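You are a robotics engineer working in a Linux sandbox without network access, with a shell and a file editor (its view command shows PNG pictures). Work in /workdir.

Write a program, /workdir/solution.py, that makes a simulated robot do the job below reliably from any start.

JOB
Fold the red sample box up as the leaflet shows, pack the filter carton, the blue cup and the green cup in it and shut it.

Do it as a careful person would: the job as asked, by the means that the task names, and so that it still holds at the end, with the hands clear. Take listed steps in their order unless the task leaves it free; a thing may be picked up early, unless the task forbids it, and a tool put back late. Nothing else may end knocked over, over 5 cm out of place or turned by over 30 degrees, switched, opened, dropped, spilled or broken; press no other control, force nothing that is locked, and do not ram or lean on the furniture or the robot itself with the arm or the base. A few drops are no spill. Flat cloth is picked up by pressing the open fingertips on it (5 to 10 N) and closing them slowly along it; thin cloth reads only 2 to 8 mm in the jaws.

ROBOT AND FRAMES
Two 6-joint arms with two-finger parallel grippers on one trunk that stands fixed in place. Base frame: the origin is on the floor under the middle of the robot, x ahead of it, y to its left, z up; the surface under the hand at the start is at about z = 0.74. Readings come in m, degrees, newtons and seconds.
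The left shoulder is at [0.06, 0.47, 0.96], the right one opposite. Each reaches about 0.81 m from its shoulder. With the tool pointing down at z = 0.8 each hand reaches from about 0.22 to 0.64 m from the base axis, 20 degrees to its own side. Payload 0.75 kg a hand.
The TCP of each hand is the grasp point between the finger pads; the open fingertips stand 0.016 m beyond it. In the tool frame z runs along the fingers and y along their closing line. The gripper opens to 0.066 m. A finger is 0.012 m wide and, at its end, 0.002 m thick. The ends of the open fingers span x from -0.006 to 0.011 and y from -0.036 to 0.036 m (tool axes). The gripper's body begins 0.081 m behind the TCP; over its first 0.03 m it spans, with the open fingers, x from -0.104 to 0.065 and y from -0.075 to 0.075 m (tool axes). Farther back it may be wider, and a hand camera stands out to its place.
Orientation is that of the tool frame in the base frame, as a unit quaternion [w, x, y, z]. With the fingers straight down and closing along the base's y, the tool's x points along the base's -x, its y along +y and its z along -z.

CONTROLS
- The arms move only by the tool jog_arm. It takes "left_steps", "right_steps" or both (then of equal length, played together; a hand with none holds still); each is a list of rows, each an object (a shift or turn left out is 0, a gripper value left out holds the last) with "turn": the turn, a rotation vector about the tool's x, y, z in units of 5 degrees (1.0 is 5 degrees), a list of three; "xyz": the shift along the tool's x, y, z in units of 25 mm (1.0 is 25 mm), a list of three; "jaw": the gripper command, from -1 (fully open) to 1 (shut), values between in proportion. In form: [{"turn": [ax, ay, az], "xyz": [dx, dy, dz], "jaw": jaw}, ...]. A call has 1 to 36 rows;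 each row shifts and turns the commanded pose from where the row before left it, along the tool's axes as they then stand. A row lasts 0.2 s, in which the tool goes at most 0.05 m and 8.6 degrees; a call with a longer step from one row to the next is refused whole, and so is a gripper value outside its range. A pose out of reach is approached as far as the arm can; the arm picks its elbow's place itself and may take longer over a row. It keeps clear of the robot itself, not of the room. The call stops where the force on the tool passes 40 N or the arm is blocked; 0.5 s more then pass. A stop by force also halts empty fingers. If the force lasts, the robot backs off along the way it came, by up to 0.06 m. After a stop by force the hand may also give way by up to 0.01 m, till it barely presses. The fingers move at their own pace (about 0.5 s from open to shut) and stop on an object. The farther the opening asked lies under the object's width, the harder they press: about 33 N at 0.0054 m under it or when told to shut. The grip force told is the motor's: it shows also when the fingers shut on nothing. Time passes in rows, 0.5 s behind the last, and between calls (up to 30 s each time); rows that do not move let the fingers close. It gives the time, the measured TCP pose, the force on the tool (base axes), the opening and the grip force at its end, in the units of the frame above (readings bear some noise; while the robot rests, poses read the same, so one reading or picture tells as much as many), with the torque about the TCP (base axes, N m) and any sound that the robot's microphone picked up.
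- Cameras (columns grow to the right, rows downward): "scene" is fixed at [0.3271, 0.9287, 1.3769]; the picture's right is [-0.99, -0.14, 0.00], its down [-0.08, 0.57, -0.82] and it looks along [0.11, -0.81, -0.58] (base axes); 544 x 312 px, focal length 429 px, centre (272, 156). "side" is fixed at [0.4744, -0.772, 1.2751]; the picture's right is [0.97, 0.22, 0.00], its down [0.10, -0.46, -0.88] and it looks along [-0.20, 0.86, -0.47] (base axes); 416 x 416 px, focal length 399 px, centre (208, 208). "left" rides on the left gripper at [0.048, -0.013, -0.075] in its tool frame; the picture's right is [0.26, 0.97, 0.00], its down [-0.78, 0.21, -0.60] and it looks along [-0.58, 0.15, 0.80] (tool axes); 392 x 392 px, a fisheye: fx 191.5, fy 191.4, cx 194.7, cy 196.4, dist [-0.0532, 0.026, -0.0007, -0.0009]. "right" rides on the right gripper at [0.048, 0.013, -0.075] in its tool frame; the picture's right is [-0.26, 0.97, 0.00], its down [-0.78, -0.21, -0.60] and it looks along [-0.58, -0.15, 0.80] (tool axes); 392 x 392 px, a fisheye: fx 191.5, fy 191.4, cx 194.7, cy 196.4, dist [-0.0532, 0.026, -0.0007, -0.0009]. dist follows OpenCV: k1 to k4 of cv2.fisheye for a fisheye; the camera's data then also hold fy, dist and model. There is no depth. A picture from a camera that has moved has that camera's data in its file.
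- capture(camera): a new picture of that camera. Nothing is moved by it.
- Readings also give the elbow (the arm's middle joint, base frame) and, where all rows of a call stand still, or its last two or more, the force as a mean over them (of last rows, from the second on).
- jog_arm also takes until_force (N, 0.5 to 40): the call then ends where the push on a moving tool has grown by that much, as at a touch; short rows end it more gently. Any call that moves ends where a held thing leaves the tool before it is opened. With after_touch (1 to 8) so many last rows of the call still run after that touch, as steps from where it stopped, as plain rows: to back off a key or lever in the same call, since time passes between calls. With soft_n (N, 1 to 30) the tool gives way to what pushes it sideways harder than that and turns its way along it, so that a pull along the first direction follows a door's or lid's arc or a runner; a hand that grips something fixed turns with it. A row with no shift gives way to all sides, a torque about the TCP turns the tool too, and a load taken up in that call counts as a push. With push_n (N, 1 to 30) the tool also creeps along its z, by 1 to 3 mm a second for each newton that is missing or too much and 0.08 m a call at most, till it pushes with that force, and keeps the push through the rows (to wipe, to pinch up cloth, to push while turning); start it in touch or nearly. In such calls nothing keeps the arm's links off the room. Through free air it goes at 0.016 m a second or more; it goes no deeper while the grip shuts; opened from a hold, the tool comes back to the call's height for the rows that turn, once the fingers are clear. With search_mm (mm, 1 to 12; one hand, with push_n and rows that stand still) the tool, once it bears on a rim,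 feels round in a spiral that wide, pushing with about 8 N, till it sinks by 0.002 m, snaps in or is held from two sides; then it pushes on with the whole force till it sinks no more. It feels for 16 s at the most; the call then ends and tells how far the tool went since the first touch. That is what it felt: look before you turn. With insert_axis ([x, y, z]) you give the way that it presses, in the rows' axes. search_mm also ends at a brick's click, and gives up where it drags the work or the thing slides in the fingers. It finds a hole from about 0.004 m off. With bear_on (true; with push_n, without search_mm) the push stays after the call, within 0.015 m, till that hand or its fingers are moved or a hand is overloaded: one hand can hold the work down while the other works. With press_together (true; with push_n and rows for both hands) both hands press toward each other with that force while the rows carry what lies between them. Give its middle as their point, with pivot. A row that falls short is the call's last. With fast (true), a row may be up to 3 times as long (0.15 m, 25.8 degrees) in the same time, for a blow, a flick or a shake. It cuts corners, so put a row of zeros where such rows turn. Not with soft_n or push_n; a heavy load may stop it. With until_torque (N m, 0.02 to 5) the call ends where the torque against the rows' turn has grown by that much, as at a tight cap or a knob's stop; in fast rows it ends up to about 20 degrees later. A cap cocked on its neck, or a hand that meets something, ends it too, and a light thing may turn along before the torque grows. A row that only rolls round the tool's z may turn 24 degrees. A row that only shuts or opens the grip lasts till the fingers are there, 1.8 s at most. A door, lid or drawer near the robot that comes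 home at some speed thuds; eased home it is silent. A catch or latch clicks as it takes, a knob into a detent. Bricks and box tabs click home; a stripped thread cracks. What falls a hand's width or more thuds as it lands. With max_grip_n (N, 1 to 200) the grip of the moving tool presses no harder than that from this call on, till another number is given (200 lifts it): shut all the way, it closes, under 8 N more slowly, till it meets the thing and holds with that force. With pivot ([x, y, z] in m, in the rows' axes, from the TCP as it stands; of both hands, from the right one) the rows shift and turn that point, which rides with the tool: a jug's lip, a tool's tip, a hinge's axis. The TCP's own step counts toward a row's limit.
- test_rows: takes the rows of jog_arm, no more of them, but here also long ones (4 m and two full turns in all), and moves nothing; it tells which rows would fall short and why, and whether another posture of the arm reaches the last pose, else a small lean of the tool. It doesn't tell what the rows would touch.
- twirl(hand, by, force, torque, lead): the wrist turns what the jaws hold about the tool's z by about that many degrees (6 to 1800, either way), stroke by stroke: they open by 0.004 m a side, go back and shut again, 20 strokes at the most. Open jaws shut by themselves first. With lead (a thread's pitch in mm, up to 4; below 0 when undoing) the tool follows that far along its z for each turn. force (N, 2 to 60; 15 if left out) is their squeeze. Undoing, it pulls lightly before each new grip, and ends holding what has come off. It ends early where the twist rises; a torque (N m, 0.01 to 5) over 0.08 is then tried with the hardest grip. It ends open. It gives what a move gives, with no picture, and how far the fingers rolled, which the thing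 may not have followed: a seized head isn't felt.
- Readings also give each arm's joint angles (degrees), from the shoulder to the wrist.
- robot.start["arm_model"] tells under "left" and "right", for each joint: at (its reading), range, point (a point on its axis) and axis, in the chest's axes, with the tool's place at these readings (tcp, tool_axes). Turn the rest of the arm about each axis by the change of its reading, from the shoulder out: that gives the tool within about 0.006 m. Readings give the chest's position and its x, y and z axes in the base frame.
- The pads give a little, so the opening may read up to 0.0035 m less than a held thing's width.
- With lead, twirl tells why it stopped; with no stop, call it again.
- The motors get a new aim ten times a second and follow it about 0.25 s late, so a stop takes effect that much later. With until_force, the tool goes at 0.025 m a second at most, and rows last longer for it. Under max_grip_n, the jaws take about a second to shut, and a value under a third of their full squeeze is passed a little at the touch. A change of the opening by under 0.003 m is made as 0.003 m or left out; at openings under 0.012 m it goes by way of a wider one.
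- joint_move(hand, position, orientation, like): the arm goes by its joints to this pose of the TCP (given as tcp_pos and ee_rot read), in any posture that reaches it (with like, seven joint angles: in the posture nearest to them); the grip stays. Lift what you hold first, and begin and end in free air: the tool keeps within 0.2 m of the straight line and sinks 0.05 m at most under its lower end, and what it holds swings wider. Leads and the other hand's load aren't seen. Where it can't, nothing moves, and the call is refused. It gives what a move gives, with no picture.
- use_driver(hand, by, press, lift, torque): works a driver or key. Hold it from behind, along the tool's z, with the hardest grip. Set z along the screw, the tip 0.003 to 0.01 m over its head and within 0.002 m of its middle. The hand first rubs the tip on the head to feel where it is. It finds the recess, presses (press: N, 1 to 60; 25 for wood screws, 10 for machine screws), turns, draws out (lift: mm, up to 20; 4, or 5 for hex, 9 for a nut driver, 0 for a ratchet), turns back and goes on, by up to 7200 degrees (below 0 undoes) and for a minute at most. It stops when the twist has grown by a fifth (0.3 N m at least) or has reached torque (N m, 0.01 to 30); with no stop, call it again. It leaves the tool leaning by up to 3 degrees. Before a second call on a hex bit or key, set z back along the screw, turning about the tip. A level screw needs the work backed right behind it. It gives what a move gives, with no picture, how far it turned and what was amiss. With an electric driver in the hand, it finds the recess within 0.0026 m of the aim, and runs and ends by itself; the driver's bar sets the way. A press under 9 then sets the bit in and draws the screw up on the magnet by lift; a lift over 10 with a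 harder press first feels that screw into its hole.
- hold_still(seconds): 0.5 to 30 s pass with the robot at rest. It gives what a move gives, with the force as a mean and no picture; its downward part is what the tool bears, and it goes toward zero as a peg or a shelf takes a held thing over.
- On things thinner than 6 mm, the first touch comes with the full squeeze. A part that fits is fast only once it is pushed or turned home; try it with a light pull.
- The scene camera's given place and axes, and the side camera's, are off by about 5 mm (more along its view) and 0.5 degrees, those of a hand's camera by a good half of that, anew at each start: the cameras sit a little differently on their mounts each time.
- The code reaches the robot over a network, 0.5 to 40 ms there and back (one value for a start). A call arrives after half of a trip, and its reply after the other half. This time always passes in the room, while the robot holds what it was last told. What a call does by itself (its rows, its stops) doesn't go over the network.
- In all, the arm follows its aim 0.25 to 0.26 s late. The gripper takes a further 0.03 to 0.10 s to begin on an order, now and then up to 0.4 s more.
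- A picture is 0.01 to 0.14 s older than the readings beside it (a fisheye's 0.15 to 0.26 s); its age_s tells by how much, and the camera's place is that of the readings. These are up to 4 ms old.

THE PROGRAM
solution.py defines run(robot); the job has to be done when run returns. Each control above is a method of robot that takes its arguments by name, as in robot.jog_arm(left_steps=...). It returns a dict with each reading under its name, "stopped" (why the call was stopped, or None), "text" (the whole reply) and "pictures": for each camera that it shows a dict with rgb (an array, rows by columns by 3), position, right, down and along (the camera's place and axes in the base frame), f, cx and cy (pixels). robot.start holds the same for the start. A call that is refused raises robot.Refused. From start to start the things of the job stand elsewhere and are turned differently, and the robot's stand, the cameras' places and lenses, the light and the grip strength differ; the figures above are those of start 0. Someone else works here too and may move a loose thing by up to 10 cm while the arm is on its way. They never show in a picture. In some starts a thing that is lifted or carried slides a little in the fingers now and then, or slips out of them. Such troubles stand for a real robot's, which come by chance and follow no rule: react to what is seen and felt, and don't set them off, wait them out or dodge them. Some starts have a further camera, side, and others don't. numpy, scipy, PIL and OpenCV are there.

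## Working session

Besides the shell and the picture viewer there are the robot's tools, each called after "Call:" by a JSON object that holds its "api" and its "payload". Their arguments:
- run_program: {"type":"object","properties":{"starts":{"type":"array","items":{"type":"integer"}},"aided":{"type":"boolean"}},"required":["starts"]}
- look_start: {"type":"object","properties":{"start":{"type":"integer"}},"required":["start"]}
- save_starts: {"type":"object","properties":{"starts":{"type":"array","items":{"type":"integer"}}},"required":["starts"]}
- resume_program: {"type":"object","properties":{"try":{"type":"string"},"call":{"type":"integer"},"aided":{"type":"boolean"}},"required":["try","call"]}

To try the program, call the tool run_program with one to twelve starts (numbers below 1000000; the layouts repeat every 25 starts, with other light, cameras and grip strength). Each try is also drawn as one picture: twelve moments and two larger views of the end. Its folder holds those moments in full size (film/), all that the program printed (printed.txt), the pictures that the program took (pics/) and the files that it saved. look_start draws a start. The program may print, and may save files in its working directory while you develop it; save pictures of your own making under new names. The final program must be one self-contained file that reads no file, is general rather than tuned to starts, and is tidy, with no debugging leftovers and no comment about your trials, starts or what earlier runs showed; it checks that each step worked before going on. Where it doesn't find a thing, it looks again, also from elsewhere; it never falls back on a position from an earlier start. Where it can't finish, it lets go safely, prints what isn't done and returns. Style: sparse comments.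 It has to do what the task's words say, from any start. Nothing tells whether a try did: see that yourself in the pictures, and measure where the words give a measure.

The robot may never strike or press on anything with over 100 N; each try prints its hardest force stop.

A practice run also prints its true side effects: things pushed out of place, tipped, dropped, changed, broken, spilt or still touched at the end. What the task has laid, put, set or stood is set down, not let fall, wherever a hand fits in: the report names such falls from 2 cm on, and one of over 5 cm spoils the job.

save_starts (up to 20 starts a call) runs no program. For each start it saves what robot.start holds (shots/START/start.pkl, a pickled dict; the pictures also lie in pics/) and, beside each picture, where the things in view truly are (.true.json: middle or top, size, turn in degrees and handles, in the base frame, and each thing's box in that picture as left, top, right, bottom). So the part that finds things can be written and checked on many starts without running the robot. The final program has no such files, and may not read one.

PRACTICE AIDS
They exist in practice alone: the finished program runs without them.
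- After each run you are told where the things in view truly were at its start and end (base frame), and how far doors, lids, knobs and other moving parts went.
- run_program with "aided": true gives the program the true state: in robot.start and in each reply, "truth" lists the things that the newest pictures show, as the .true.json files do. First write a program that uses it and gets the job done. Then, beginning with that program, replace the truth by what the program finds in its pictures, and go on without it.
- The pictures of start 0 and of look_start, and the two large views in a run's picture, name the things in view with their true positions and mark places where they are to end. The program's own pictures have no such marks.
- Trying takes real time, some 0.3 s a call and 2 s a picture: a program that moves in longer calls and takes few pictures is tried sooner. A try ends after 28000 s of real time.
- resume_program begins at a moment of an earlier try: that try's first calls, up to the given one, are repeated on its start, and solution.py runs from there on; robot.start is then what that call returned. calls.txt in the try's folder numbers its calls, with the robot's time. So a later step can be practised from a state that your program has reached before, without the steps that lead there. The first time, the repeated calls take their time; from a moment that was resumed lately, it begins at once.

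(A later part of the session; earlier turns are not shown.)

View /workdir/v/scenes.png

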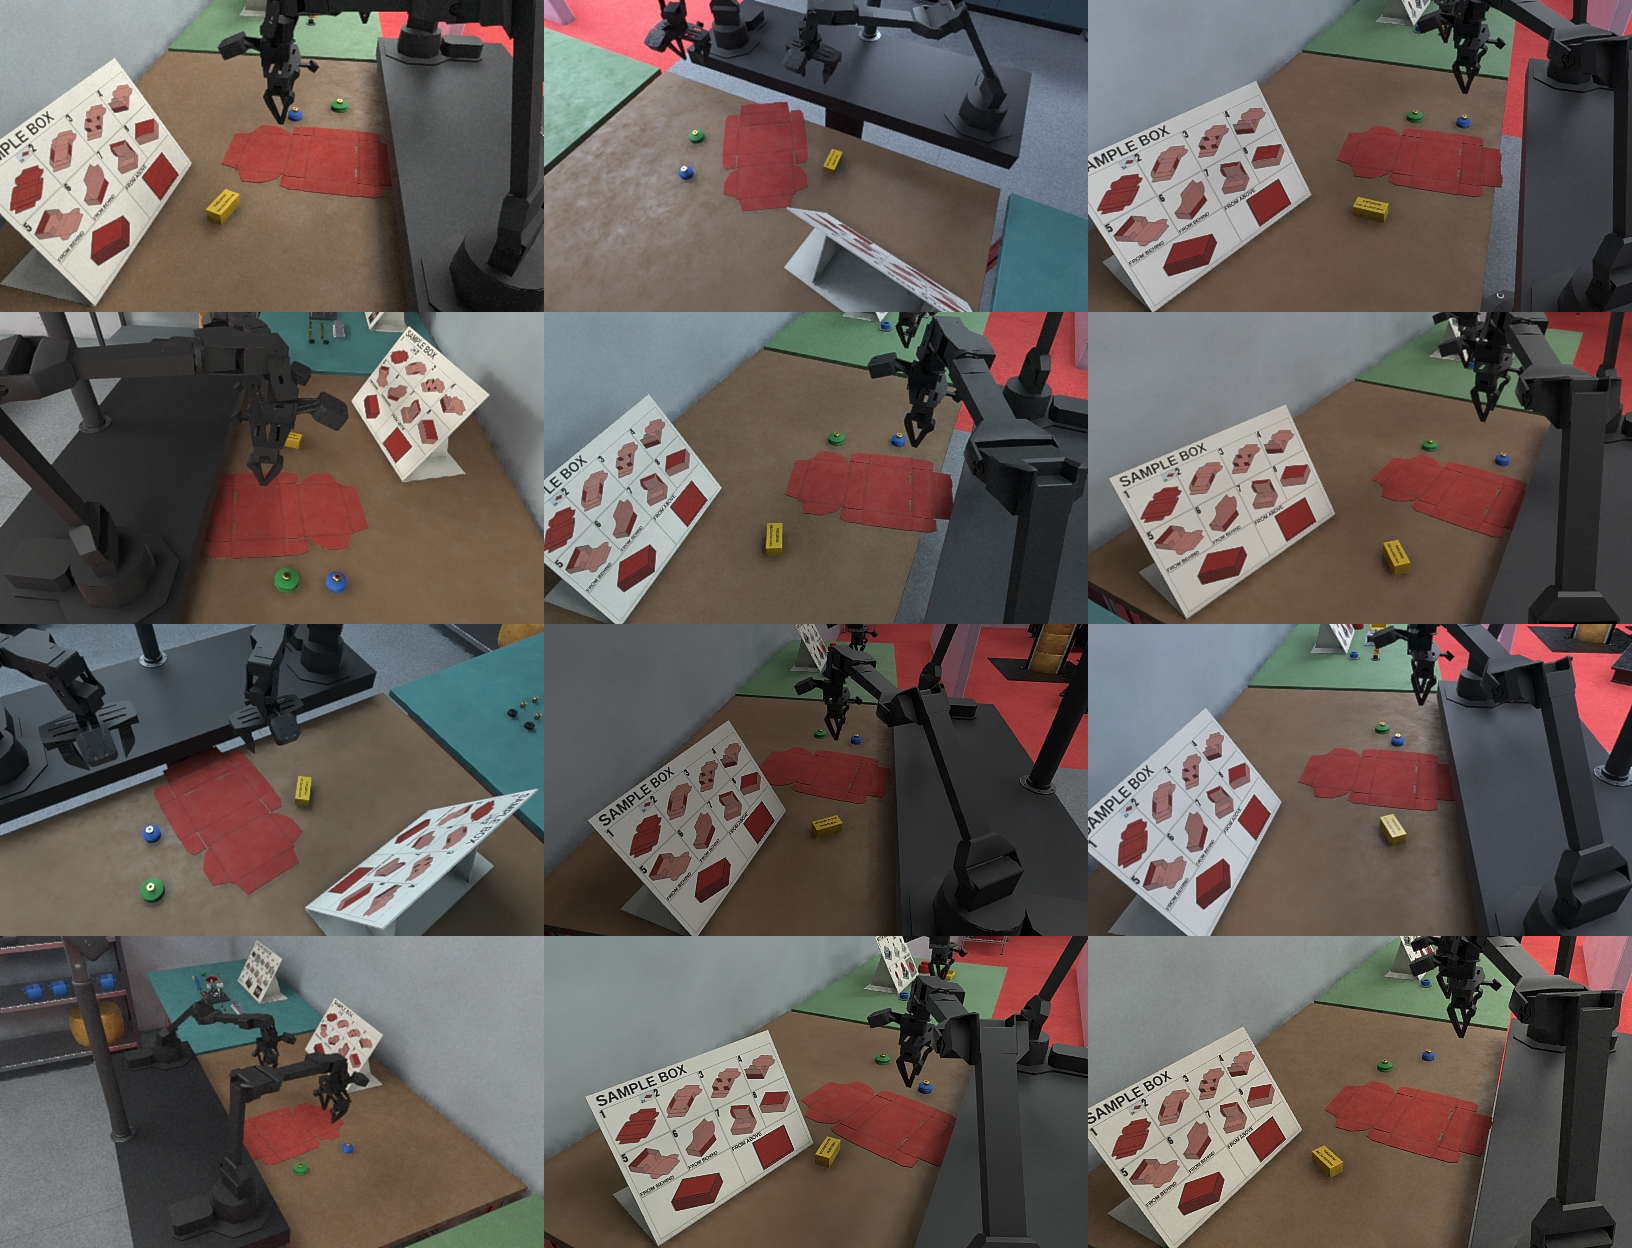

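```bash
cd /workdir; cat > tl.py <<'EOF'
import json,pickle,numpy as np
def truth(i):
    T={}
    for c in ['scene','side','left','right']:
        try:
            for t in json.load(open(f'/workdir/shots/{i}/pics/000_{c}.true.json'))['things']: T[t['name']]=t
        except FileNotFoundError: pass
    return T
def start(i): return pickle.load(open(f'/workdir/shots/{i}/start.pkl','rb'))
EOF
python3 -c "
from tl import *
acc={}
for i in range(20):
    T=truth(i); b=T['red sample box']
    # frame from pivots
    if 'red sample box lid flap' in T and 'red sample box front wall' in T:
        d=np.array(T['red sample box lid flap']['pivot'])-np.array(T['red sample box front wall']['pivot']); a=np.arctan2(d[1],d[0])
    else: continue
    R=np.array([[np.cos(a),-np.sin(a),0],[np.sin(a),np.cos(a),0],[0,0,1]])
    c=np.array(b['centre']); c[2]=0.74
    for k,t in T.items():
        if k.startswith('red'):
            for f in ['centre','pivot','top','handles']:
                if f in t:
                    acc.setdefault((k[15:],f),[]).append((np.array(t[f]).reshape(-1,3)[0]-c)@R*1000)
            if 'axis' in t: acc.setdefault((k[15:],'axis'),[]).append(np.array(t['axis'])@R)
            if 'shut_open' in t: acc.setdefault((k[15:],'shut'),[]).append(np.array(t['shut_open']+[t['now']]))
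for k in sorted(set(k[0] for k in acc)):
    print(k, *[f'{f}={np.mean(acc[(k,f)],0).round(1).tolist()}' for f in ['centre','pivot','top','handles','axis','shut'] if (k,f) in acc])
for i in range(20):
    s=start(i); print(i, list(s['pictures']), s['pictures']['scene']['position'], s['pictures']['scene']['f'], s['pictures']['scene']['rgb'].shape[:2], s['chest position'], s['arm_model']['left']['point'][1], s['left_tcp_pos'], s['right_tcp_pos'])
"

```

```text
 centre=[0.0, 0.0, 1.0]
back wall centre=[88.9, -0.0, 1.0] pivot=[64.0, 0.0, 1.0] axis=[0.0, -1.0, 0.0] shut=[90.0, 0.0, 0.0]
front wall centre=[-88.8, 0.3, 1.0] pivot=[-64.1, -0.1, 1.0] axis=[-0.0, 1.0, 0.0] shut=[90.0, 0.0, 0.0]
inner wall centre=[-144.2, -0.5, 1.0] pivot=[-119.2, -0.3, 1.0] handles=[-159.8, 0.2, 1.0] axis=[-0.0, 1.0, 0.0] shut=[90.0, 0.0, 0.0]
inside top=[1.7, -0.1, 3.0]
left back ear centre=[88.4, 115.9, 1.0] pivot=[60.9, 116.5, 1.0] handles=[109.4, 105.8, 1.0] axis=[0.0, -1.0, 0.0] shut=[90.0, 0.0, 0.0]
left front ear centre=[-89.7, 116.4, 1.0] pivot=[-60.7, 116.9, 1.0] handles=[-112.5, 106.3, 1.0] axis=[-0.0, 1.0, 0.0] shut=[90.0, 0.0, 0.0]
left lid wing centre=[175.3, 104.8, 1.0] pivot=[172.7, 86.6, 1.0] handles=[186.8, 120.0, 1.0] axis=[1.0, 0.0, 0.0] shut=[90.0, 0.0, 0.0]
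left side centre=[0.1, 116.2, 1.0] pivot=[0.0, 91.2, 1.0] axis=[1.0, 0.0, 0.0] shut=[90.0, 0.0, 0.0]
lid centre=[172.3, 0.1, 1.0] pivot=[113.0, -0.2, 1.0] axis=[0.0, -1.0, 0.0] shut=[90.0, 0.0, 0.0]
lid flap centre=[251.3, -0.1, 1.0] pivot=[230.8, -0.1, 1.0] handles=[264.0, -0.1, 1.0] axis=[0.0, -1.0, 0.0] shut=[90.0, 0.0, 0.0]
right back ear centre=[88.1, -116.2, 1.0] pivot=[61.0, -116.7, 1.0] handles=[108.8, -111.8, 1.0] axis=[0.0, -1.0, 0.0] shut=[90.0, 0.0, 0.0]
right front ear centre=[-90.0, -116.2, 1.0] pivot=[-60.7, -116.8, 1.0] handles=[-112.8, -111.4, 1.0] axis=[0.0, 1.0, 0.0] shut=[90.0, 0.0, 0.0]
right lid wing centre=[175.6, -105.1, 1.0] pivot=[173.1, -86.9, 1.0] handles=[187.1, -120.2, 1.0] axis=[-1.0, -0.0, 0.0] shut=[90.0, 0.0, 0.0]
right side centre=[-0.1, -116.0, 1.0] pivot=[0.1, -91.3, 1.0] axis=[-1.0, -0.0, 0.0] shut=[90.0, 0.0, 0.0]
wall top centre=[-116.5, -0.0, 1.0] pivot=[-113.2, -0.1, 1.0] axis=[-0.0, 1.0, 0.0] shut=[90.0, 0.0, 0.0]
0 ['scene', 'right', 'left', 'side'] [0.3271 0.9287 1.3769] 428.6 (312, 544) [-0.0001, -0.0001, 0.96] [0.06, 0.47, 0.0] [0.4178, 0.2192, 0.9775] [0.2695, -0.1034, 1.0659]
1 ['scene', 'right', 'left', 'side'] [0.9654 0.3384 1.6321] 340.4 (312, 544) [0.0001, 0.0001, 0.96] [0.06, 0.47, 0.0] [0.2874, -0.0029, 0.9957] [0.3873, -0.3407, 1.0177]
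2 ['scene', 'right', 'left', 'side'] [0.291  0.9631 1.4441] 428.6 (312, 544) [-0.0001, -0.0002, 0.96] [0.06, 0.47, 0.0] [0.3406, 0.091, 1.0358] [0.4392, -0.2639, 1.0048]
3 ['scene', 'right', 'left', 'side'] [ 0.377  -0.8103  1.455 ] 365.5 (312, 544) [-0.0001, 0.0, 0.96] [0.06, 0.47, 0.0] [0.2837, -0.0469, 0.9428] [0.3266, -0.3534, 1.0434]
4 ['scene', 'right', 'left', 'side'] [0.2046 0.7587 1.5352] 420.9 (312, 544) [-0.0, 0.0001, 0.9599] [0.06, 0.47, 0.0] [0.2805, 0.0684, 1.0503] [0.3967, -0.335, 1.0572]
5 ['scene', 'right', 'left', 'side'] [0.1342 0.895  1.4276] 428.6 (312, 544) [0.0002, 0.0, 0.9601] [0.06, 0.47, 0.0] [0.2838, 0.054, 1.0577] [0.4354, -0.3451, 1.0235]
6 ['scene', 'right', 'left', 'side'] [ 0.9173 -0.1484  1.5917] 385.3 (312, 544) [-0.0001, 0.0001, 0.96] [0.06, 0.47, 0.0] [0.4004, 0.1147, 0.9649] [0.3626, -0.206, 1.0496]
7 ['scene', 'right', 'left', 'side'] [0.2707 0.853  1.3748] 338.1 (312, 544) [-0.0, -0.0001, 0.9602] [0.06, 0.47, 0.0] [0.3513, 0.0078, 0.9664] [0.3288, -0.3707, 1.0565]
8 ['scene', 'right', 'left', 'side'] [0.3497 0.8407 1.4009] 389.6 (312, 544) [-0.0, 0.0, 0.9599] [0.06, 0.47, 0.0] [0.2878, 0.0108, 1.0392] [0.2872, -0.3477, 1.0537]
9 ['scene', 'right', 'left', 'side'] [-0.165  -1.289   1.8565] 428.6 (312, 544) [-0.0001, 0.0001, 0.9602] [0.06, 0.47, 0.0] [0.3517, -0.0006, 0.9752] [0.4292, -0.3574, 0.9945]
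10 ['scene', 'right', 'left', 'side'] [0.135  0.7966 1.3784] 404.4 (312, 544) [-0.0002, -0.0, 0.96] [0.06, 0.47, 0.0] [0.2869, -0.0136, 0.943] [0.3215, -0.3674, 1.063]
11 ['scene', 'right', 'left', 'side'] [0.2027 0.8871 1.4213] 415.6 (312, 544) [0.0001, -0.0, 0.96] [0.06, 0.47, 0.0] [0.2782, 0.0767, 1.0736] [0.3504, -0.2263, 1.0397]
12 ['scene', 'right', 'left', 'side'] [0.7279 0.8244 1.8205] 399.6 (312, 544) [-0.0, -0.0, 0.9598] [0.06, 0.47, 0.0] [0.2859, -0.0327, 0.9826] [0.3173, -0.4178, 1.0427]
13 ['scene', 'right', 'left', 'side'] [0.9163 0.437  1.6466] 277.0 (312, 544) [0.0001, -0.0001, 0.9602] [0.06, 0.47, 0.0] [0.3435, 0.0794, 0.9847] [0.4158, -0.3605, 0.9994]
14 ['scene', 'right', 'left', 'side'] [0.8986 0.5054 1.5079] 334.6 (312, 544) [0.0001, 0.0, 0.96] [0.06, 0.47, 0.0] [0.3323, 0.118, 1.0006] [0.3608, -0.2086, 1.0184]
15 ['scene', 'right', 'left', 'side'] [ 0.8128 -0.3892  1.6588] 400.6 (312, 544) [-0.0, -0.0001, 0.9601] [0.06, 0.47, 0.0] [0.2854, -0.0314, 0.9434] [0.3461, -0.4137, 1.0285]
16 ['scene', 'right', 'left', 'side'] [-0.2925  0.4308  1.8593] 428.6 (312, 544) [0.0001, 0.0001, 0.9601] [0.06, 0.47, 0.0] [0.3508, 0.0292, 1.0016] [0.3301, -0.333, 1.0635]
17 ['scene', 'right', 'left', 'side'] [0.1469 0.8277 1.5035] 386.6 (312, 544) [0.0001, 0.0001, 0.9602] [0.06, 0.47, 0.0] [0.3466, 0.0605, 0.9974] [0.4104, -0.2547, 0.9731]
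18 ['scene', 'right', 'left', 'side'] [ 0.5091 -0.8367  1.4425] 386.5 (312, 544) [-0.0, 0.0, 0.9602] [0.06, 0.47, 0.0] [0.2858, -0.0239, 0.9432] [0.2888, -0.3635, 1.0232]
19 ['scene', 'right', 'left', 'side'] [0.2074 0.788  1.3895] 361.3 (312, 544) [0.0002, -0.0, 0.96] [0.06, 0.47, 0.0] [0.2856, -0.0298, 0.9433] [0.3653, -0.3638, 0.9704]
```

```bash
cd /workdir; cat > solution.py <<'EOF'
import numpy as np
from scipy.spatial.transform import Rotation as Rot
def quat(R):
    q=Rot.from_matrix(R).as_quat(); return [float(q[3]),float(q[0]),float(q[1]),float(q[2])]
def run(robot):
    print([a for a in dir(robot) if not a.startswith('_')])
    print(robot.start.keys())
    D=np.diag([-1.,1,-1])
    for p,pitch,yaw in [([0.55,0.22,0.98],-10,-10),([0.58,0.2,1.05],-20,-10),([0.6,0.1,1.0],-20,-10),([0.6,0.3,1.0],-20,-10)]:
        R=Rot.from_euler('z',yaw,degrees=True).as_matrix()@Rot.from_euler('y',pitch,degrees=True).as_matrix()@D
        try:
            r=robot.joint_move(hand='left',position=p,orientation=quat(R))
            print(r['text'])
        except robot.Refused as e:
            print('ref',e); continue
        r=robot.capture(camera='left')
    print(r['text'])
    r=robot.jog_arm(left_steps=[{"xyz":[0,0,-1]}])
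    print(r['text'],r.keys(),r['pictures'].keys())
    r=robot.test_rows(left_steps=[{"xyz":[0,0,-1]},{"xyz":[-20,0,-1]}])
    print(r)
EOF
```

```text
(no output)
```

Call:
{"api": "run_program", "payload": {"starts": [0], "aided": true}}

```text
start 0: the program ran to its end; ended at 4 s after 9 calls; force stops 0; side effects: none; picture: runs/002_start0/film.png
truly, at the start (base frame, m): red sample box middle [0.307, 0.032, 0.741], turned -91.0 degrees; filter carton middle [0.534, 0.264, 0.755], turned 71.0 degrees; red sample box inside top [0.309, 0.032, 0.743], turned -91.0 degrees; blue cup middle [0.424, -0.156, 0.756], turned 70.0 degrees; green cup middle [0.298, -0.23, 0.754], turned -121.0 degrees; red sample box left back ear middle [0.398, 0.146, 0.741], turned to 0.0 degrees (shut 90.0, open 0.0); red sample box left lid wing middle [0.485, 0.133, 0.741], turned to 0.0 degrees (shut 90.0, open 0.0); red sample box left side middle [0.31, 0.148, 0.741], turned to 0.0 degrees (shut 90.0, open 0.0); red sample box back wall middle [0.396, 0.03, 0.741], turned to -0.0 degrees (shut 90.0, open 0.0); red sample box lid middle [0.48, 0.028, 0.741], turned to -0.0 degrees (shut 90.0, open 0.0); red sample box left front ear middle [0.22, 0.15, 0.741], turned to -0.0 degrees (shut 90.0, open 0.0); red sample box right side middle [0.305, -0.084, 0.741], turned to 0.0 degrees (shut 90.0, open 0.0); red sample box right front ear middle [0.215, -0.082, 0.741], turned to -0.0 degrees (shut 90.0, open 0.0); red sample box lid flap middle [0.559, 0.027, 0.741], turned to 0.0 degrees (shut 90.0, open 0.0); red sample box right back ear middle [0.393, -0.086, 0.741], turned to 0.0 degrees (shut 90.0, open 0.0); red sample box front wall middle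 [0.219, 0.034, 0.741], turned to -0.0 degrees (shut 90.0, open 0.0)
truly, at the end (base frame, m): red sample box middle [0.307, 0.032, 0.741], turned -91.0 degrees; filter carton middle [0.534, 0.264, 0.755], turned 71.0 degrees; red sample box inside top [0.309, 0.032, 0.743], turned -91.0 degrees; blue cup middle [0.424, -0.156, 0.756], turned 70.0 degrees; green cup middle [0.298, -0.23, 0.754], turned -121.0 degrees; box leaflet middle [0.769, 0.309, 0.873], turned -96.0 degrees; red sample box left lid wing middle [0.485, 0.133, 0.741], turned to 0.0 degrees (shut 90.0, open 0.0); red sample box right side middle [0.305, -0.084, 0.741], turned to 0.0 degrees (shut 90.0, open 0.0); red sample box right front ear middle [0.215, -0.082, 0.741], turned to -0.0 degrees (shut 90.0, open 0.0); red sample box right back ear middle [0.393, -0.086, 0.741], turned to 0.0 degrees (shut 90.0, open 0.0); red sample box front wall middle [0.219, 0.034, 0.741], turned to -0.0 degrees (shut 90.0, open 0.0); red sample box left back ear middle [0.398, 0.146, 0.741], turned to 0.0 degrees (shut 90.0, open 0.0); red sample box wall top middle [0.191, 0.035, 0.741], turned to -0.0 degrees (shut 90.0, open 0.0); red sample box inner wall middle [0.163, 0.035, 0.741], turned to -0.0 degrees (shut 90.0, open 0.0); red sample box back wall middle [0.396, 0.03, 0.741], turned to -0.0 degrees (shut 90.0, open 0.0); red sample box lid flap middle [0.559, 0.027, 0.741], turned to 0.0 degrees (shut 90.0, open 0.0)
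truly, parts that move: red sample box left back ear turns from 90 (shut) to 0 (open) degrees: 0 at the start, 0 to 0 on the way, 0 at the end; red sample box left lid wing turns from 90 (shut) to 0 (open) degrees: 0 at the start, 0 to 0 on the way, 0 at the end; red sample box left side turns from 90 (shut) to 0 (open) degrees: 0 at the start, 0 to 0 on the way, 0 at the end; red sample box back wall turns from 90 (shut) to 0 (open) degrees: -0 at the start, -0 to -0 on the way, -0 at the end; red sample box lid turns from 90 (shut) to 0 (open) degrees: -0 at the start, -0 to -0 on the way, -0 at the end; red sample box left front ear turns from 90 (shut) to 0 (open) degrees: -0 at the start, -0 to -0 on the way, -0 at the end; red sample box right side turns from 90 (shut) to 0 (open) degrees: 0 at the start, 0 to 0 on the way, 0 at the end; red sample box right front ear turns from 90 (shut) to 0 (open) degrees: -0 at the start, -0 to -0 on the way, -0 at the end
756], 'size': [0.042, 0.042, 0.032], 'yaw': 70.0, 'tilt': 0, 'foot_top_z': [0.74, 0.772]}, {'name': 'green cup', 'centre': [0.298, -0.23, 0.754], 'size': [0.052, 0.052, 0.029], 'yaw': -121.0, 'tilt': 0, 'foot_top_z': [0.74, 0.769]}, {'name': 'box leaflet', 'centre': [0.769, 0.309, 0.873], 'size': [0.42, 0.193, 0.265], 'yaw': -96.0, 'tilt': 0, 'foot_top_z': [0.74, 1.005]}, {'name': 'red sample box left lid wing', 'centre': [0.485, 0.133, 0.741], 'handles': [[0.497, 0.148, 0.741]], 'moves': 'turns', 'axis': [1.0, -0.02, 0.0], 'pivot': [0.482, 0.115, 0.741], 'now': 0.0, 'shut_open': [90.0, 0.0]}, {'name': 'red sample box right side', 'centre': [0.305, -0.084, 0.741], 'moves': 'turns', 'axis': [-1.0, 0.02, 0.0], 'pivot': [0.305, -0.059, 0.741], 'now': 0.0, 'shut_open': [90.0, 0.0]}, {'name': 'red sample box right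 front ear', 'centre': [0.215, -0.082, 0.741], 'handles': [[0.192, -0.077, 0.741]], 'moves': 'turns', 'axis': [0.02, 1.0, 0.0], 'pivot': [0.244, -0.083, 0.741], 'now': -0.0, 'shut_open': [90.0, 0.0]}, {'name': 'red sample box right back ear', 'centre': [0.393, -0.086, 0.741], 'handles': [[0.414, -0.082, 0.741]], 'moves': 'turns', 'axis': [-0.02, -1.0, 0.0], 'pivot': [0.366, -0.086, 0.741], 'now': 0.0, 'shut_open': [90.0, 0.0]}, {'name': 'red sample box front wall', 'centre': [0.219, 0.034, 0.741], 'moves': 'turns', 'axis': [0.02, 1.0, 0.0], 'pivot': [0.243, 0.033, 0.741], 'now': -0.0, 'shut_open': [90.0, 0.0]}, {'name': 'red sample box left back ear', 'centre': [0.398, 0.146, 0.741], 'handles': [[0.419, 0.136, 0.741]], 'moves': 'turns', 'axis': [-0.02, -1.0, 0.0], 'pivot': [0.371, 0.147, 0.741], 'now': 0.0, 'shut_open': [90.0, 0.0]}, {'name': 'red sample box wall top', 'centre': [0.191, 0.035, 0.741], 'moves': 'turns', 'axis': [0.02, 1.0, 0.0], 'pivot': [0.194, 0.034, 0.741], 'now': -0.0, 'shut_open': [90.0, 0.0]}, {'name': 'red sample box inner wall', 'centre': [0.163, 0.035, 0.741], 'handles': [[0.147, 0.035, 0.741]], 'moves': 'turns', 'axis': [0.02, 1.0, 0.0], 'pivot': [0.188, 0.035, 0.741], 'now': -0.0, 'shut_open': [90.0, 0.0]}, {'name': 'red sample box back wall', 'centre': [0.396, 0.03, 0.741], 'moves': 'turns', 'axis': [-0.02, -1.0, 0.0], 'pivot': [0.371, 0.031, 0.741], 'now': -0.0, 'shut_open': [90.0, 0.0]}, {'name': 'red sample box lid flap', 'centre': [0.559, 0.027, 0.741], 'handles': [[0.571, 0.026, 0.741]], 'moves': 'turns', 'axis': [-0.02, -1.0, 0.0], 'pivot': [0.538, 0.027, 0.741], 'now': 0.0, 'shut_open': [90.0, 0.0]}], 'pictures': {}}
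```

```bash
cd /workdir; ls runs/002_start0 runs/002_start0/*/; cut -c1-300 runs/002_start0/printed.txt | head -90; cat runs/002_start0/calls.txt | cut -c1-200
```

```text
runs/002_start0:
calls.txt
film
film.png
pics
printed.txt
solution.py

runs/002_start0/film/:
00_0s.png
01_0s.png
02_0s.png
03_0s.png
04_0s.png
05_0s.png
06_4s.png
07_4s.png
08_4s.png
09_4s.png
10_4s.png
11_4s.png

runs/002_start0/pics/:
000_left.json
000_left.png
000_right.json
000_right.png
000_scene.json
000_scene.png
000_side.json
000_side.png
002_left.json
002_left.png
004_left.json
004_left.png
007_left.json
007_left.png
['Refused', 'start']
dict_keys(['stopped', 'text', 'time_s', 'left_tcp_pos', 'left_ee_rot', 'left_force', 'left_moment', 'left_gripper_width', 'left_gripper_force', 'left_joint angles', 'left_elbow', 'right_tcp_pos', 'right_ee_rot', 'right_force', 'right_moment', 'right_gripper_width', 'right_gripper_force', 'right_join
time_s: 1.3
left_tcp_pos: [0.5464, 0.2213, 0.9707]
left_ee_rot: [0.074, 0.086, 0.994, -0.006]
left_force: [-16.4, 8.3, -3.5]
left_moment: [-0.18, -0.09, 0.02]
left_gripper_width: 0.066
left_gripper_force: 0.0
left_joint angles: [28.1, 34.4, 0.0, 56.7, -2.8, 80.9, 18.4]
left_elbow: [0.2531, 0.3671, 1.1739]
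right_tcp_pos: [0.2692, -0.1032, 1.0659]
right_ee_rot: [-0.004, -0.003, 1.0, -0.006]
right_force: [0.4, 1.0, 2.3]
right_moment: [-0.12, -0.04, -0.02]
right_gripper_width: 0.066
right_gripper_force: 0.1
right_joint angles: [60.3, 13.2, 0.0, 71.6, 0.1, 96.0, 59.9]
right_elbow: [0.1231, -0.3599, 1.2381]
chest position: [-0.0001, -0.0001, 0.96]
chest axes: [[1.0, 0.0, 0.0], [0.0, 1.0, 0.0], [0.0, 0.0, 1.0]]
time_s: 2.4
left_tcp_pos: [0.5796, 0.2007, 1.0399]
left_ee_rot: [0.162, 0.086, 0.983, -0.012]
left_force: [-18.9, 11.1, -8.5]
left_moment: [-0.2, -0.19, -0.11]
left_gripper_width: 0.066
left_gripper_force: 0.0
left_joint angles: [29.6, 38.5, 0.0, 37.8, -6.3, 86.2, 18.8]
left_elbow: [0.2629, 0.355, 1.1583]
right_tcp_pos: [0.2692, -0.1033, 1.0658]
right_ee_rot: [-0.004, -0.003, 1.0, -0.006]
right_force: [0.3, 1.4, 2.1]
right_moment: [-0.08, -0.01, 0.01]
right_gripper_width: 0.066
right_gripper_force: 0.1
right_joint angles: [60.3, 13.2, 0.0, 71.6, 0.1, 96.0, 59.9]
right_elbow: [0.1231, -0.3599, 1.2381]
chest position: [-0.0001, -0.0001, 0.96]
chest axes: [[1.0, 0.0, 0.0], [0.0, 1.0, 0.0], [0.0, 0.0, 1.0]]
ref it found no way there; nothing moved
time_s: 3.6
left_tcp_pos: [0.6009, 0.3015, 0.9791]
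left_ee_rot: [0.153, 0.085, 0.985, -0.009]
left_force: [20.9, -6.6, 2.2]
left_moment: [0.19, 0.16, 0.02]
left_gripper_width: 0.066
left_gripper_force: 0.0
left_joint angles: [18.4, 31.5, 0.0, 61.5, -3.3, 69.8, 9.1]
left_elbow: [0.2569, 0.4049, 1.1851]
right_tcp_pos: [0.2692, -0.1033, 1.0658]
right_ee_rot: [-0.004, -0.003, 1.0, -0.006]
right_force: [1.0, 1.1, -0.2]
right_moment: [-0.09, -0.04, 0.01]
right_gripper_width: 0.066
right_gripper_force: 0.1
right_joint angles: [60.3, 13.2, 0.0, 71.7, 0.1, 96.0, 59.9]
right_elbow: [0.1231, -0.3599, 1.2381]
chest position: [-0.0001, -0.0001, 0.96]
chest axes: [[1.0, 0.0, 0.0], [0.0, 1.0, 0.0], [0.0, 0.0, 1.0]]
taken
time_s: 4.4
left_tcp_pos: [0.5914, 0.3042, 0.9978]
left_ee_rot: [0.149, 0.085, 0.985, -0.008]
left_force: [2.0, -0.4, -6.2]
left_moment: [0.04, -0.26, -0.03]
left_gripper_width: 0.066
left_gripper_force: 0.0
left_joint angles: [18.4, 29.2, 0.0, 61.6, -3.2, 72.3, 9.1]
left_elbow: [0.248, 0.4069, 1.193]
right_tcp_pos: [0.2692, -0.1033, 1.0658]
right_ee_rot: [-0.004, -0.003, 1.0, -0.006]
right_force: [1.1, 1.3, 0.8]
right_moment: [-0.11, -0.02, 0.03]
right_gripper_width: 0.066
right_gripper_force: 0.1
right_joint angles: [60.3, 13.2, 0.0, 71.7, 0.1, 96.0, 59.9]
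right_elbow: [0.1231, -0.3599, 1.2381]
left joints allow a turn about the tool's z of: [180.0, -160.0]
chest position: [-0.0001, -0.0001, 0.96]
chest axes: [[1.0, 0.0, 0.0], [0.0, 1.0, 0.0], [0.0, 0.0, 1.0]] dict_keys(['stopped', 'text', 'time_s', 'left_tcp_pos', 'left_ee_rot', 'left_force', 'left_moment', 'left_gripper_width', 'left_gripper_force', 'left_joint angles', 'left_elbow', 'right_tcp_pos', 'right_ee_rot', 'right_force', 'right_mo
{'stopped': None, 'text': 'left hand would fall short: row 2 (row 2: the arm is stretched; short by 0.447 m and 0.0 degrees; no clear posture reaches the last pose from here)', 'left hand would fall short': 'row 2 (row 2: the arm is stretched; short by 0.447 m and 0.0 degrees; no clear posture reach
1 1.3 s joint_move
2 1.3 s capture
3 2.4 s joint_move
4 2.4 s capture
5 3.6 s joint_move
6 3.6 s capture
7 4.4 s jog_arm
8 4.4 s test_rows
```

View /workdir/runs/002_start0/film.png

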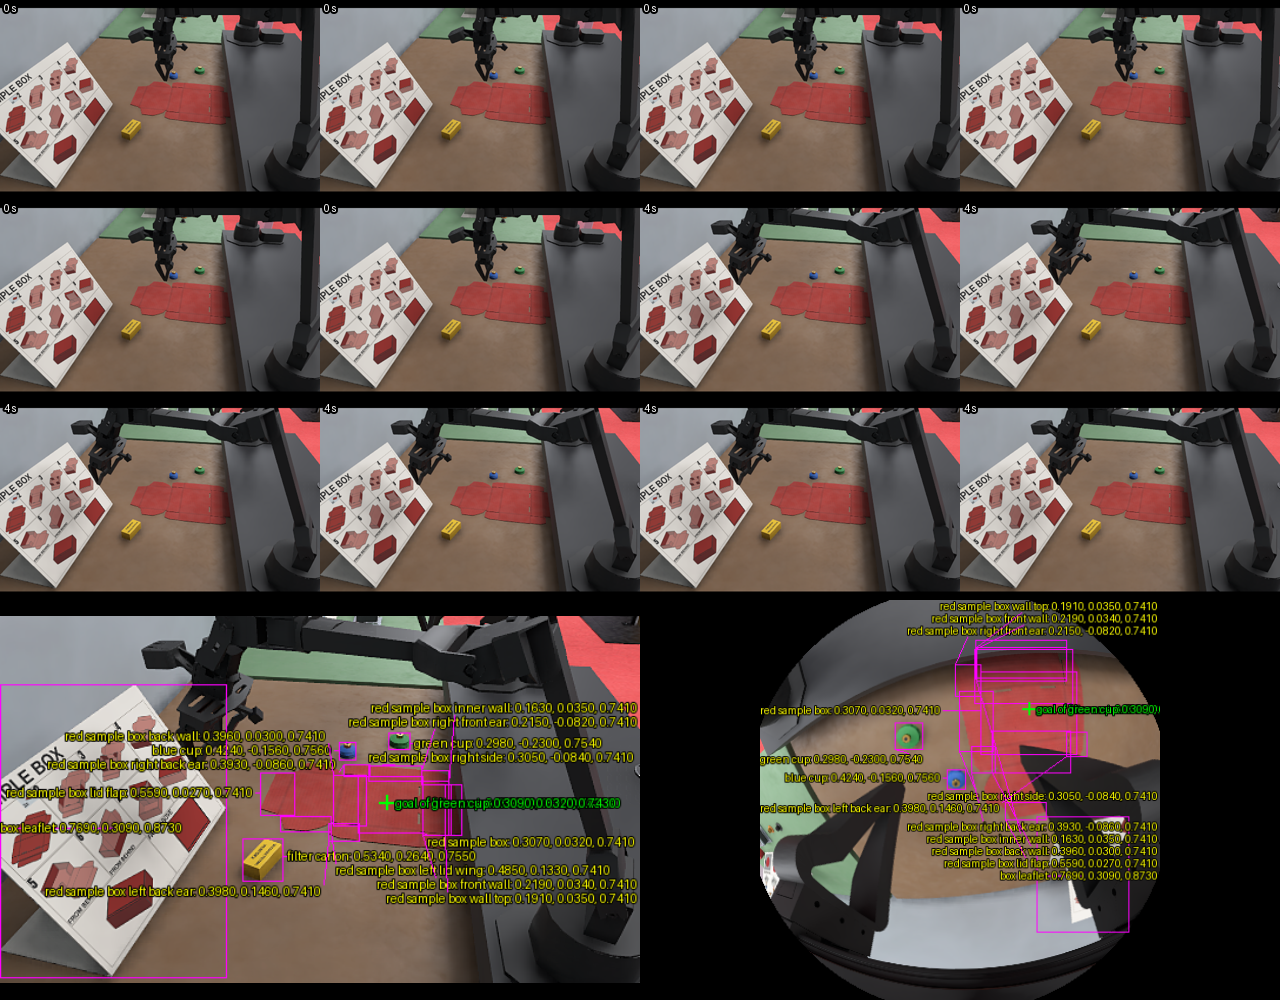

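```bash
cd /workdir; python3 -c "
import cv2,numpy as np
ims=[cv2.imread(f'runs/002_start0/pics/{n}_left.png') for n in ['002','004']]
ims=[cv2.resize(cv2.rotate(i,cv2.ROTATE_180)[20:300,30:330],None,fx=3.2,fy=3.2,interpolation=cv2.INTER_CUBIC) for i in ims]
cv2.imwrite('v/leaf.png',np.hstack(ims))
"
```

```text
(no output)
```

View /workdir/v/leaf.png

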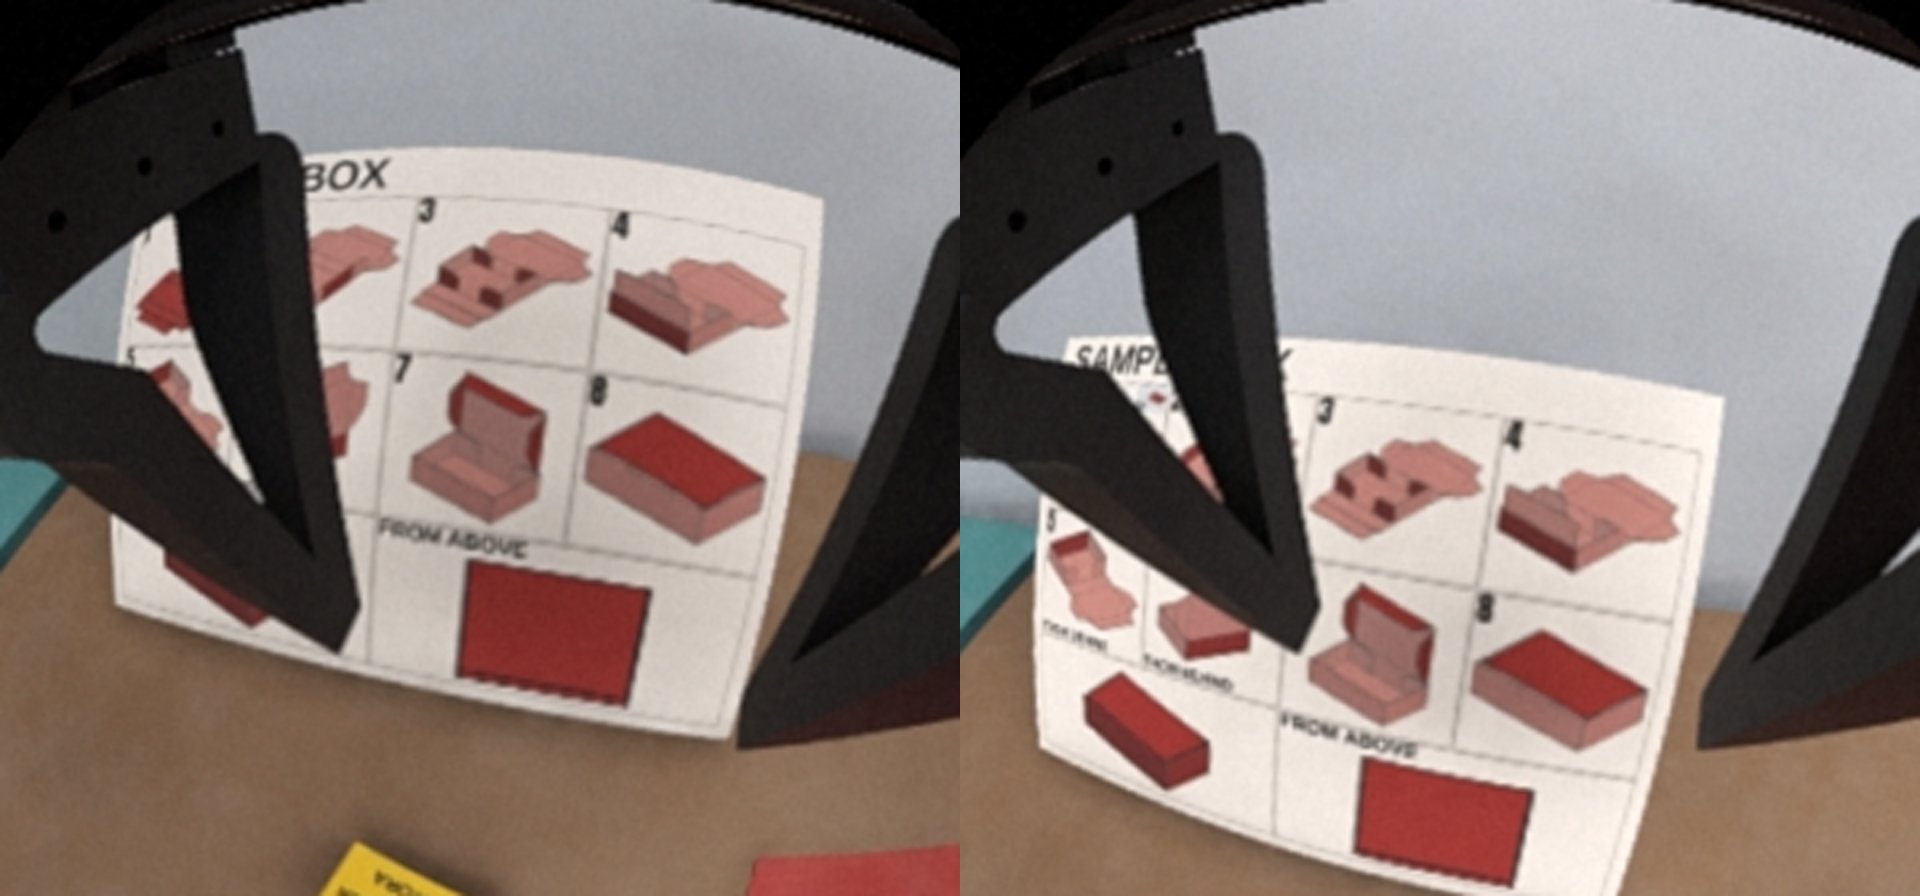

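```bash
cd /workdir
cat > lib0.py <<'EOF'
import numpy as np, pickle, time, cv2
from scipy.spatial.transform import Rotation as Rot
LOG=open('log.txt','w')
def log(*a):
    print(*[np.round(x,4).tolist() if isinstance(x,(np.ndarray,float,np.floating)) else x for x in a],file=LOG,flush=True)
def q2R(q): return Rot.from_quat([q[1],q[2],q[3],q[0]]).as_matrix()
def R2q(R):
    q=Rot.from_matrix(R).as_quat(); return [float(q[3]),float(q[0]),float(q[1]),float(q[2])]
def rv(R): return Rot.from_matrix(R).as_rotvec()
def rm(v): return Rot.from_rotvec(v).as_matrix()
def Rz(a): return rm([0,0,np.radians(a)])
def Ry(a): return rm([0,np.radians(a),0])
def Rx(a): return rm([np.radians(a),0,0])
DOWN=np.diag([-1.,1,-1])
def tool(az,tilt,roll=0):
    "fingers point toward azimuth az, tilt from straight down, rolled about the fingers"
    return Rz(az)@Ry(-tilt)@DOWN@Rz(roll)
class Bot:
    def __init__(s,robot):
        s.r=robot; s.last=robot.start; s.cmd={h:s.meas(h) for h in ('left','right')}; s.rec=[]; s.n=0
    def meas(s,h): return np.array(s.last[h+'_tcp_pos']),q2R(s.last[h+'_ee_rot'])
    def note(s,r,tag=''):
        s.last=r
        s.rec.append(dict(tag=tag,cmd={h:(s.cmd[h][0].copy(),s.cmd[h][1].copy()) for h in s.cmd},**{k:v for k,v in r.items() if k not in('pictures',)}))
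    def rows(s,h,p,R,n,jaw=None):
        p0,R0=s.cmd[h]; w=rv(R0.T@R)/n; out=[]; Rc=R0
        for i in range(n):
            row={'xyz':(Rc.T@(p-p0)/n/0.025).tolist(),'turn':(np.degrees(w)/5).tolist()}
            if jaw is not None: row['jaw']=jaw
            out.append(row); Rc=Rc@rm(w)
        s.cmd[h]=(np.array(p,float),R); return out
    def go(s,step=0.03,tag='',hold=0,turn=7,**kw):
        T={h:kw.pop(h) for h in ('left','right') if h in kw}; n=1
        for h,t in T.items():
            n=max(n,int(np.ceil(np.linalg.norm(t[0]-s.cmd[h][0])/step)),int(np.ceil(np.degrees(np.linalg.norm(rv(s.cmd[h][1].T@t[1])))/turn)))
        R={h:s.rows(h,np.array(t[0],float),t[1],n,t[2] if len(t)>2 else None)+[{}]*hold for h,t in T.items()}
        for i in range(0,n+hold,36):
            r=s.r.jog_arm(**{h+'_steps':R[h][i:i+36] for h in R},**kw)
            if r['stopped']: log('STOP',r['stopped']); break
        s.note(r,tag)
        for h in T:
            p,Rm=s.meas(h); log(tag,h,'t',r['time_s'],'p',p,'err',(p-s.cmd[h][0])*1000,np.degrees(rv(Rm@s.cmd[h][1].T)).round(1),'F',r[h+'_force'],'w',r[h+'_gripper_width'])
        return r
    def pic(s,c,tag=''):
        r=s.r.capture(camera=c); P=dict(r['pictures'][c]); s.rec.append(dict(tag=tag,cam=c,pic=P,truth=r.get('truth'),last={k:v for k,v in s.last.items() if k not in('pictures','truth')})); return P
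    def save(s): pickle.dump(s.rec,open('rec.pkl','wb'))
EOF
cat > e1.py <<'EOF'
def run(robot):
    b=Bot(robot); t0=time.time()
    for h,sg in (('left',1),('right',-1)):
        o='right' if h=='left' else 'left'
        b.go(**{o:(np.array([0.33,-sg*0.36,1.0]),tool(0,0))},tag='park')
        for p,az,tilt,roll in [([.36,.05,.95],-55,0,0),([.36,.05,.95],-55,0,0),([.42,.05,.9],-55,10,0),([.42,.05,.9],-55,10,-50),([.42,.05,.9],-55,10,50),([.42,.1,.85],-55,30,0),([.45,.1,.85],-55,30,-90),([.45,.1,.85],-55,30,0),([.45,.1,.85],-55,30,90),([.45,0,.82],-55,45,90),([.45,0,.82],-55,45,0),([.35,.15,.85],-90,20,0),([.48,.15,.9],-90,0,0),([.4,.1,.88],0,0,0),([.5,.0,.88],0,20,0)]:
            b.go(**{h:(np.array(p)*[1,sg,1],tool(az*sg,tilt,roll*sg))},tag='pose',hold=1)
            b.pic(h); 
        log('time',time.time()-t0)
    b.save()
EOF
cat lib0.py e1.py > solution.py
```

```text
(no output)
```

Call:
{"api": "run_program", "payload": {"starts": [2], "aided": true}}

```text
start 2: the program ran to its end; ended at 79 s after 62 calls; force stops 0; side effects: none; picture: runs/003_start2/film.png
truly, at the start (base frame, m): red sample box middle [0.388, -0.023, 0.741], turned -85.0 degrees; filter carton middle [0.5, 0.246, 0.755], turned 0.0 degrees; red sample box inside top [0.39, -0.023, 0.743], turned -85.0 degrees; blue cup middle [0.348, -0.228, 0.756], turned -110.0 degrees; green cup middle [0.498, -0.216, 0.754], turned 70.0 degrees; red sample box right side middle [0.399, -0.139, 0.741], turned to 0.0 degrees (shut 90.0, open 0.0); red sample box left side middle [0.378, 0.093, 0.741], turned to 0.0 degrees (shut 90.0, open 0.0); red sample box right back ear middle [0.486, -0.131, 0.741], turned to 0.0 degrees (shut 90.0, open 0.0); red sample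 box left front ear middle [0.289, 0.085, 0.741], turned to -0.0 degrees (shut 90.0, open 0.0); red sample box right front ear middle [0.309, -0.146, 0.741], turned to -0.0 degrees (shut 90.0, open 0.0); red sample box front wall middle [0.3, -0.031, 0.741], turned to -0.0 degrees (shut 90.0, open 0.0); red sample box left back ear middle [0.466, 0.1, 0.741], turned to 0.0 degrees (shut 90.0, open 0.0); red sample box wall top middle [0.272, -0.033, 0.741], turned to -0.0 degrees (shut 90.0, open 0.0); red sample box right lid wing middle [0.572, -0.112, 0.741], turned to 0.0 degrees (shut 90.0, open 0.0); red sample box inner wall middle [0.245, -0.035, 0.741], turned to -0.0 degrees (shut 90.0, open 0.0); red sample box back wall middle [0.477, -0.015, 0.741], turned to -0.0 degrees (shut 90.0, open 0.0)
truly, at the end (base frame, m): red sample box middle [0.388, -0.023, 0.741], turned -85.0 degrees; filter carton middle [0.5, 0.246, 0.755], turned 0.0 degrees; red sample box inside top [0.39, -0.023, 0.743], turned -85.0 degrees; blue cup middle [0.348, -0.228, 0.756], turned -110.0 degrees; green cup middle [0.498, -0.216, 0.754], turned 70.0 degrees; red sample box back wall middle [0.477, -0.015, 0.741], turned to -0.0 degrees (shut 90.0, open 0.0); red sample box lid middle [0.56, -0.008, 0.741], turned to -0.0 degrees (shut 90.0, open 0.0); red sample box left back ear middle [0.466, 0.1, 0.741], turned to 0.0 degrees (shut 90.0, open 0.0); red sample box left lid wing middle [0.554, 0.097, 0.741], turned to 0.0 degrees (shut 90.0, open 0.0); red sample box right back ear middle [0.486, -0.131, 0.741], turned to 0.0 degrees (shut 90.0, open 0.0); red sample box right lid wing middle [0.572, -0.112, 0.741], turned to 0.0 degrees (shut 90.0, open 0.0); red sample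 box lid flap middle [0.639, -0.001, 0.741], turned to 0.0 degrees (shut 90.0, open 0.0); red sample box left side middle [0.378, 0.093, 0.741], turned to 0.0 degrees (shut 90.0, open 0.0); red sample box right side middle [0.399, -0.139, 0.741], turned to 0.0 degrees (shut 90.0, open 0.0); red sample box front wall middle [0.3, -0.031, 0.741], turned to -0.0 degrees (shut 90.0, open 0.0); red sample box wall top middle [0.272, -0.033, 0.741], turned to -0.0 degrees (shut 90.0, open 0.0)
truly, parts that move: red sample box right side turns from 90 (shut) to 0 (open) degrees: 0 at the start, 0 to 0 on the way, 0 at the end; red sample box left side turns from 90 (shut) to 0 (open) degrees: 0 at the start, 0 to 0 on the way, 0 at the end; red sample box right back ear turns from 90 (shut) to 0 (open) degrees: 0 at the start, 0 to 0 on the way, 0 at the end; red sample box left front ear turns from 90 (shut) to 0 (open) degrees: -0 at the start, -0 to -0 on the way, -0 at the end; red sample box right front ear turns from 90 (shut) to 0 (open) degrees: -0 at the start, -0 to -0 on the way, -0 at the end; red sample box front wall turns from 90 (shut) to 0 (open) degrees: -0 at the start, -0 to -0 on the way, -0 at the end; red sample box left back ear turns from 90 (shut) to 0 (open) degrees: 0 at the start, 0 to 0 on the way, 0 at the end; red sample box wall top turns from 90 (shut) to 0 (open) degrees: -0 at the start, -0 to -0 on the way, -0 at the end
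```

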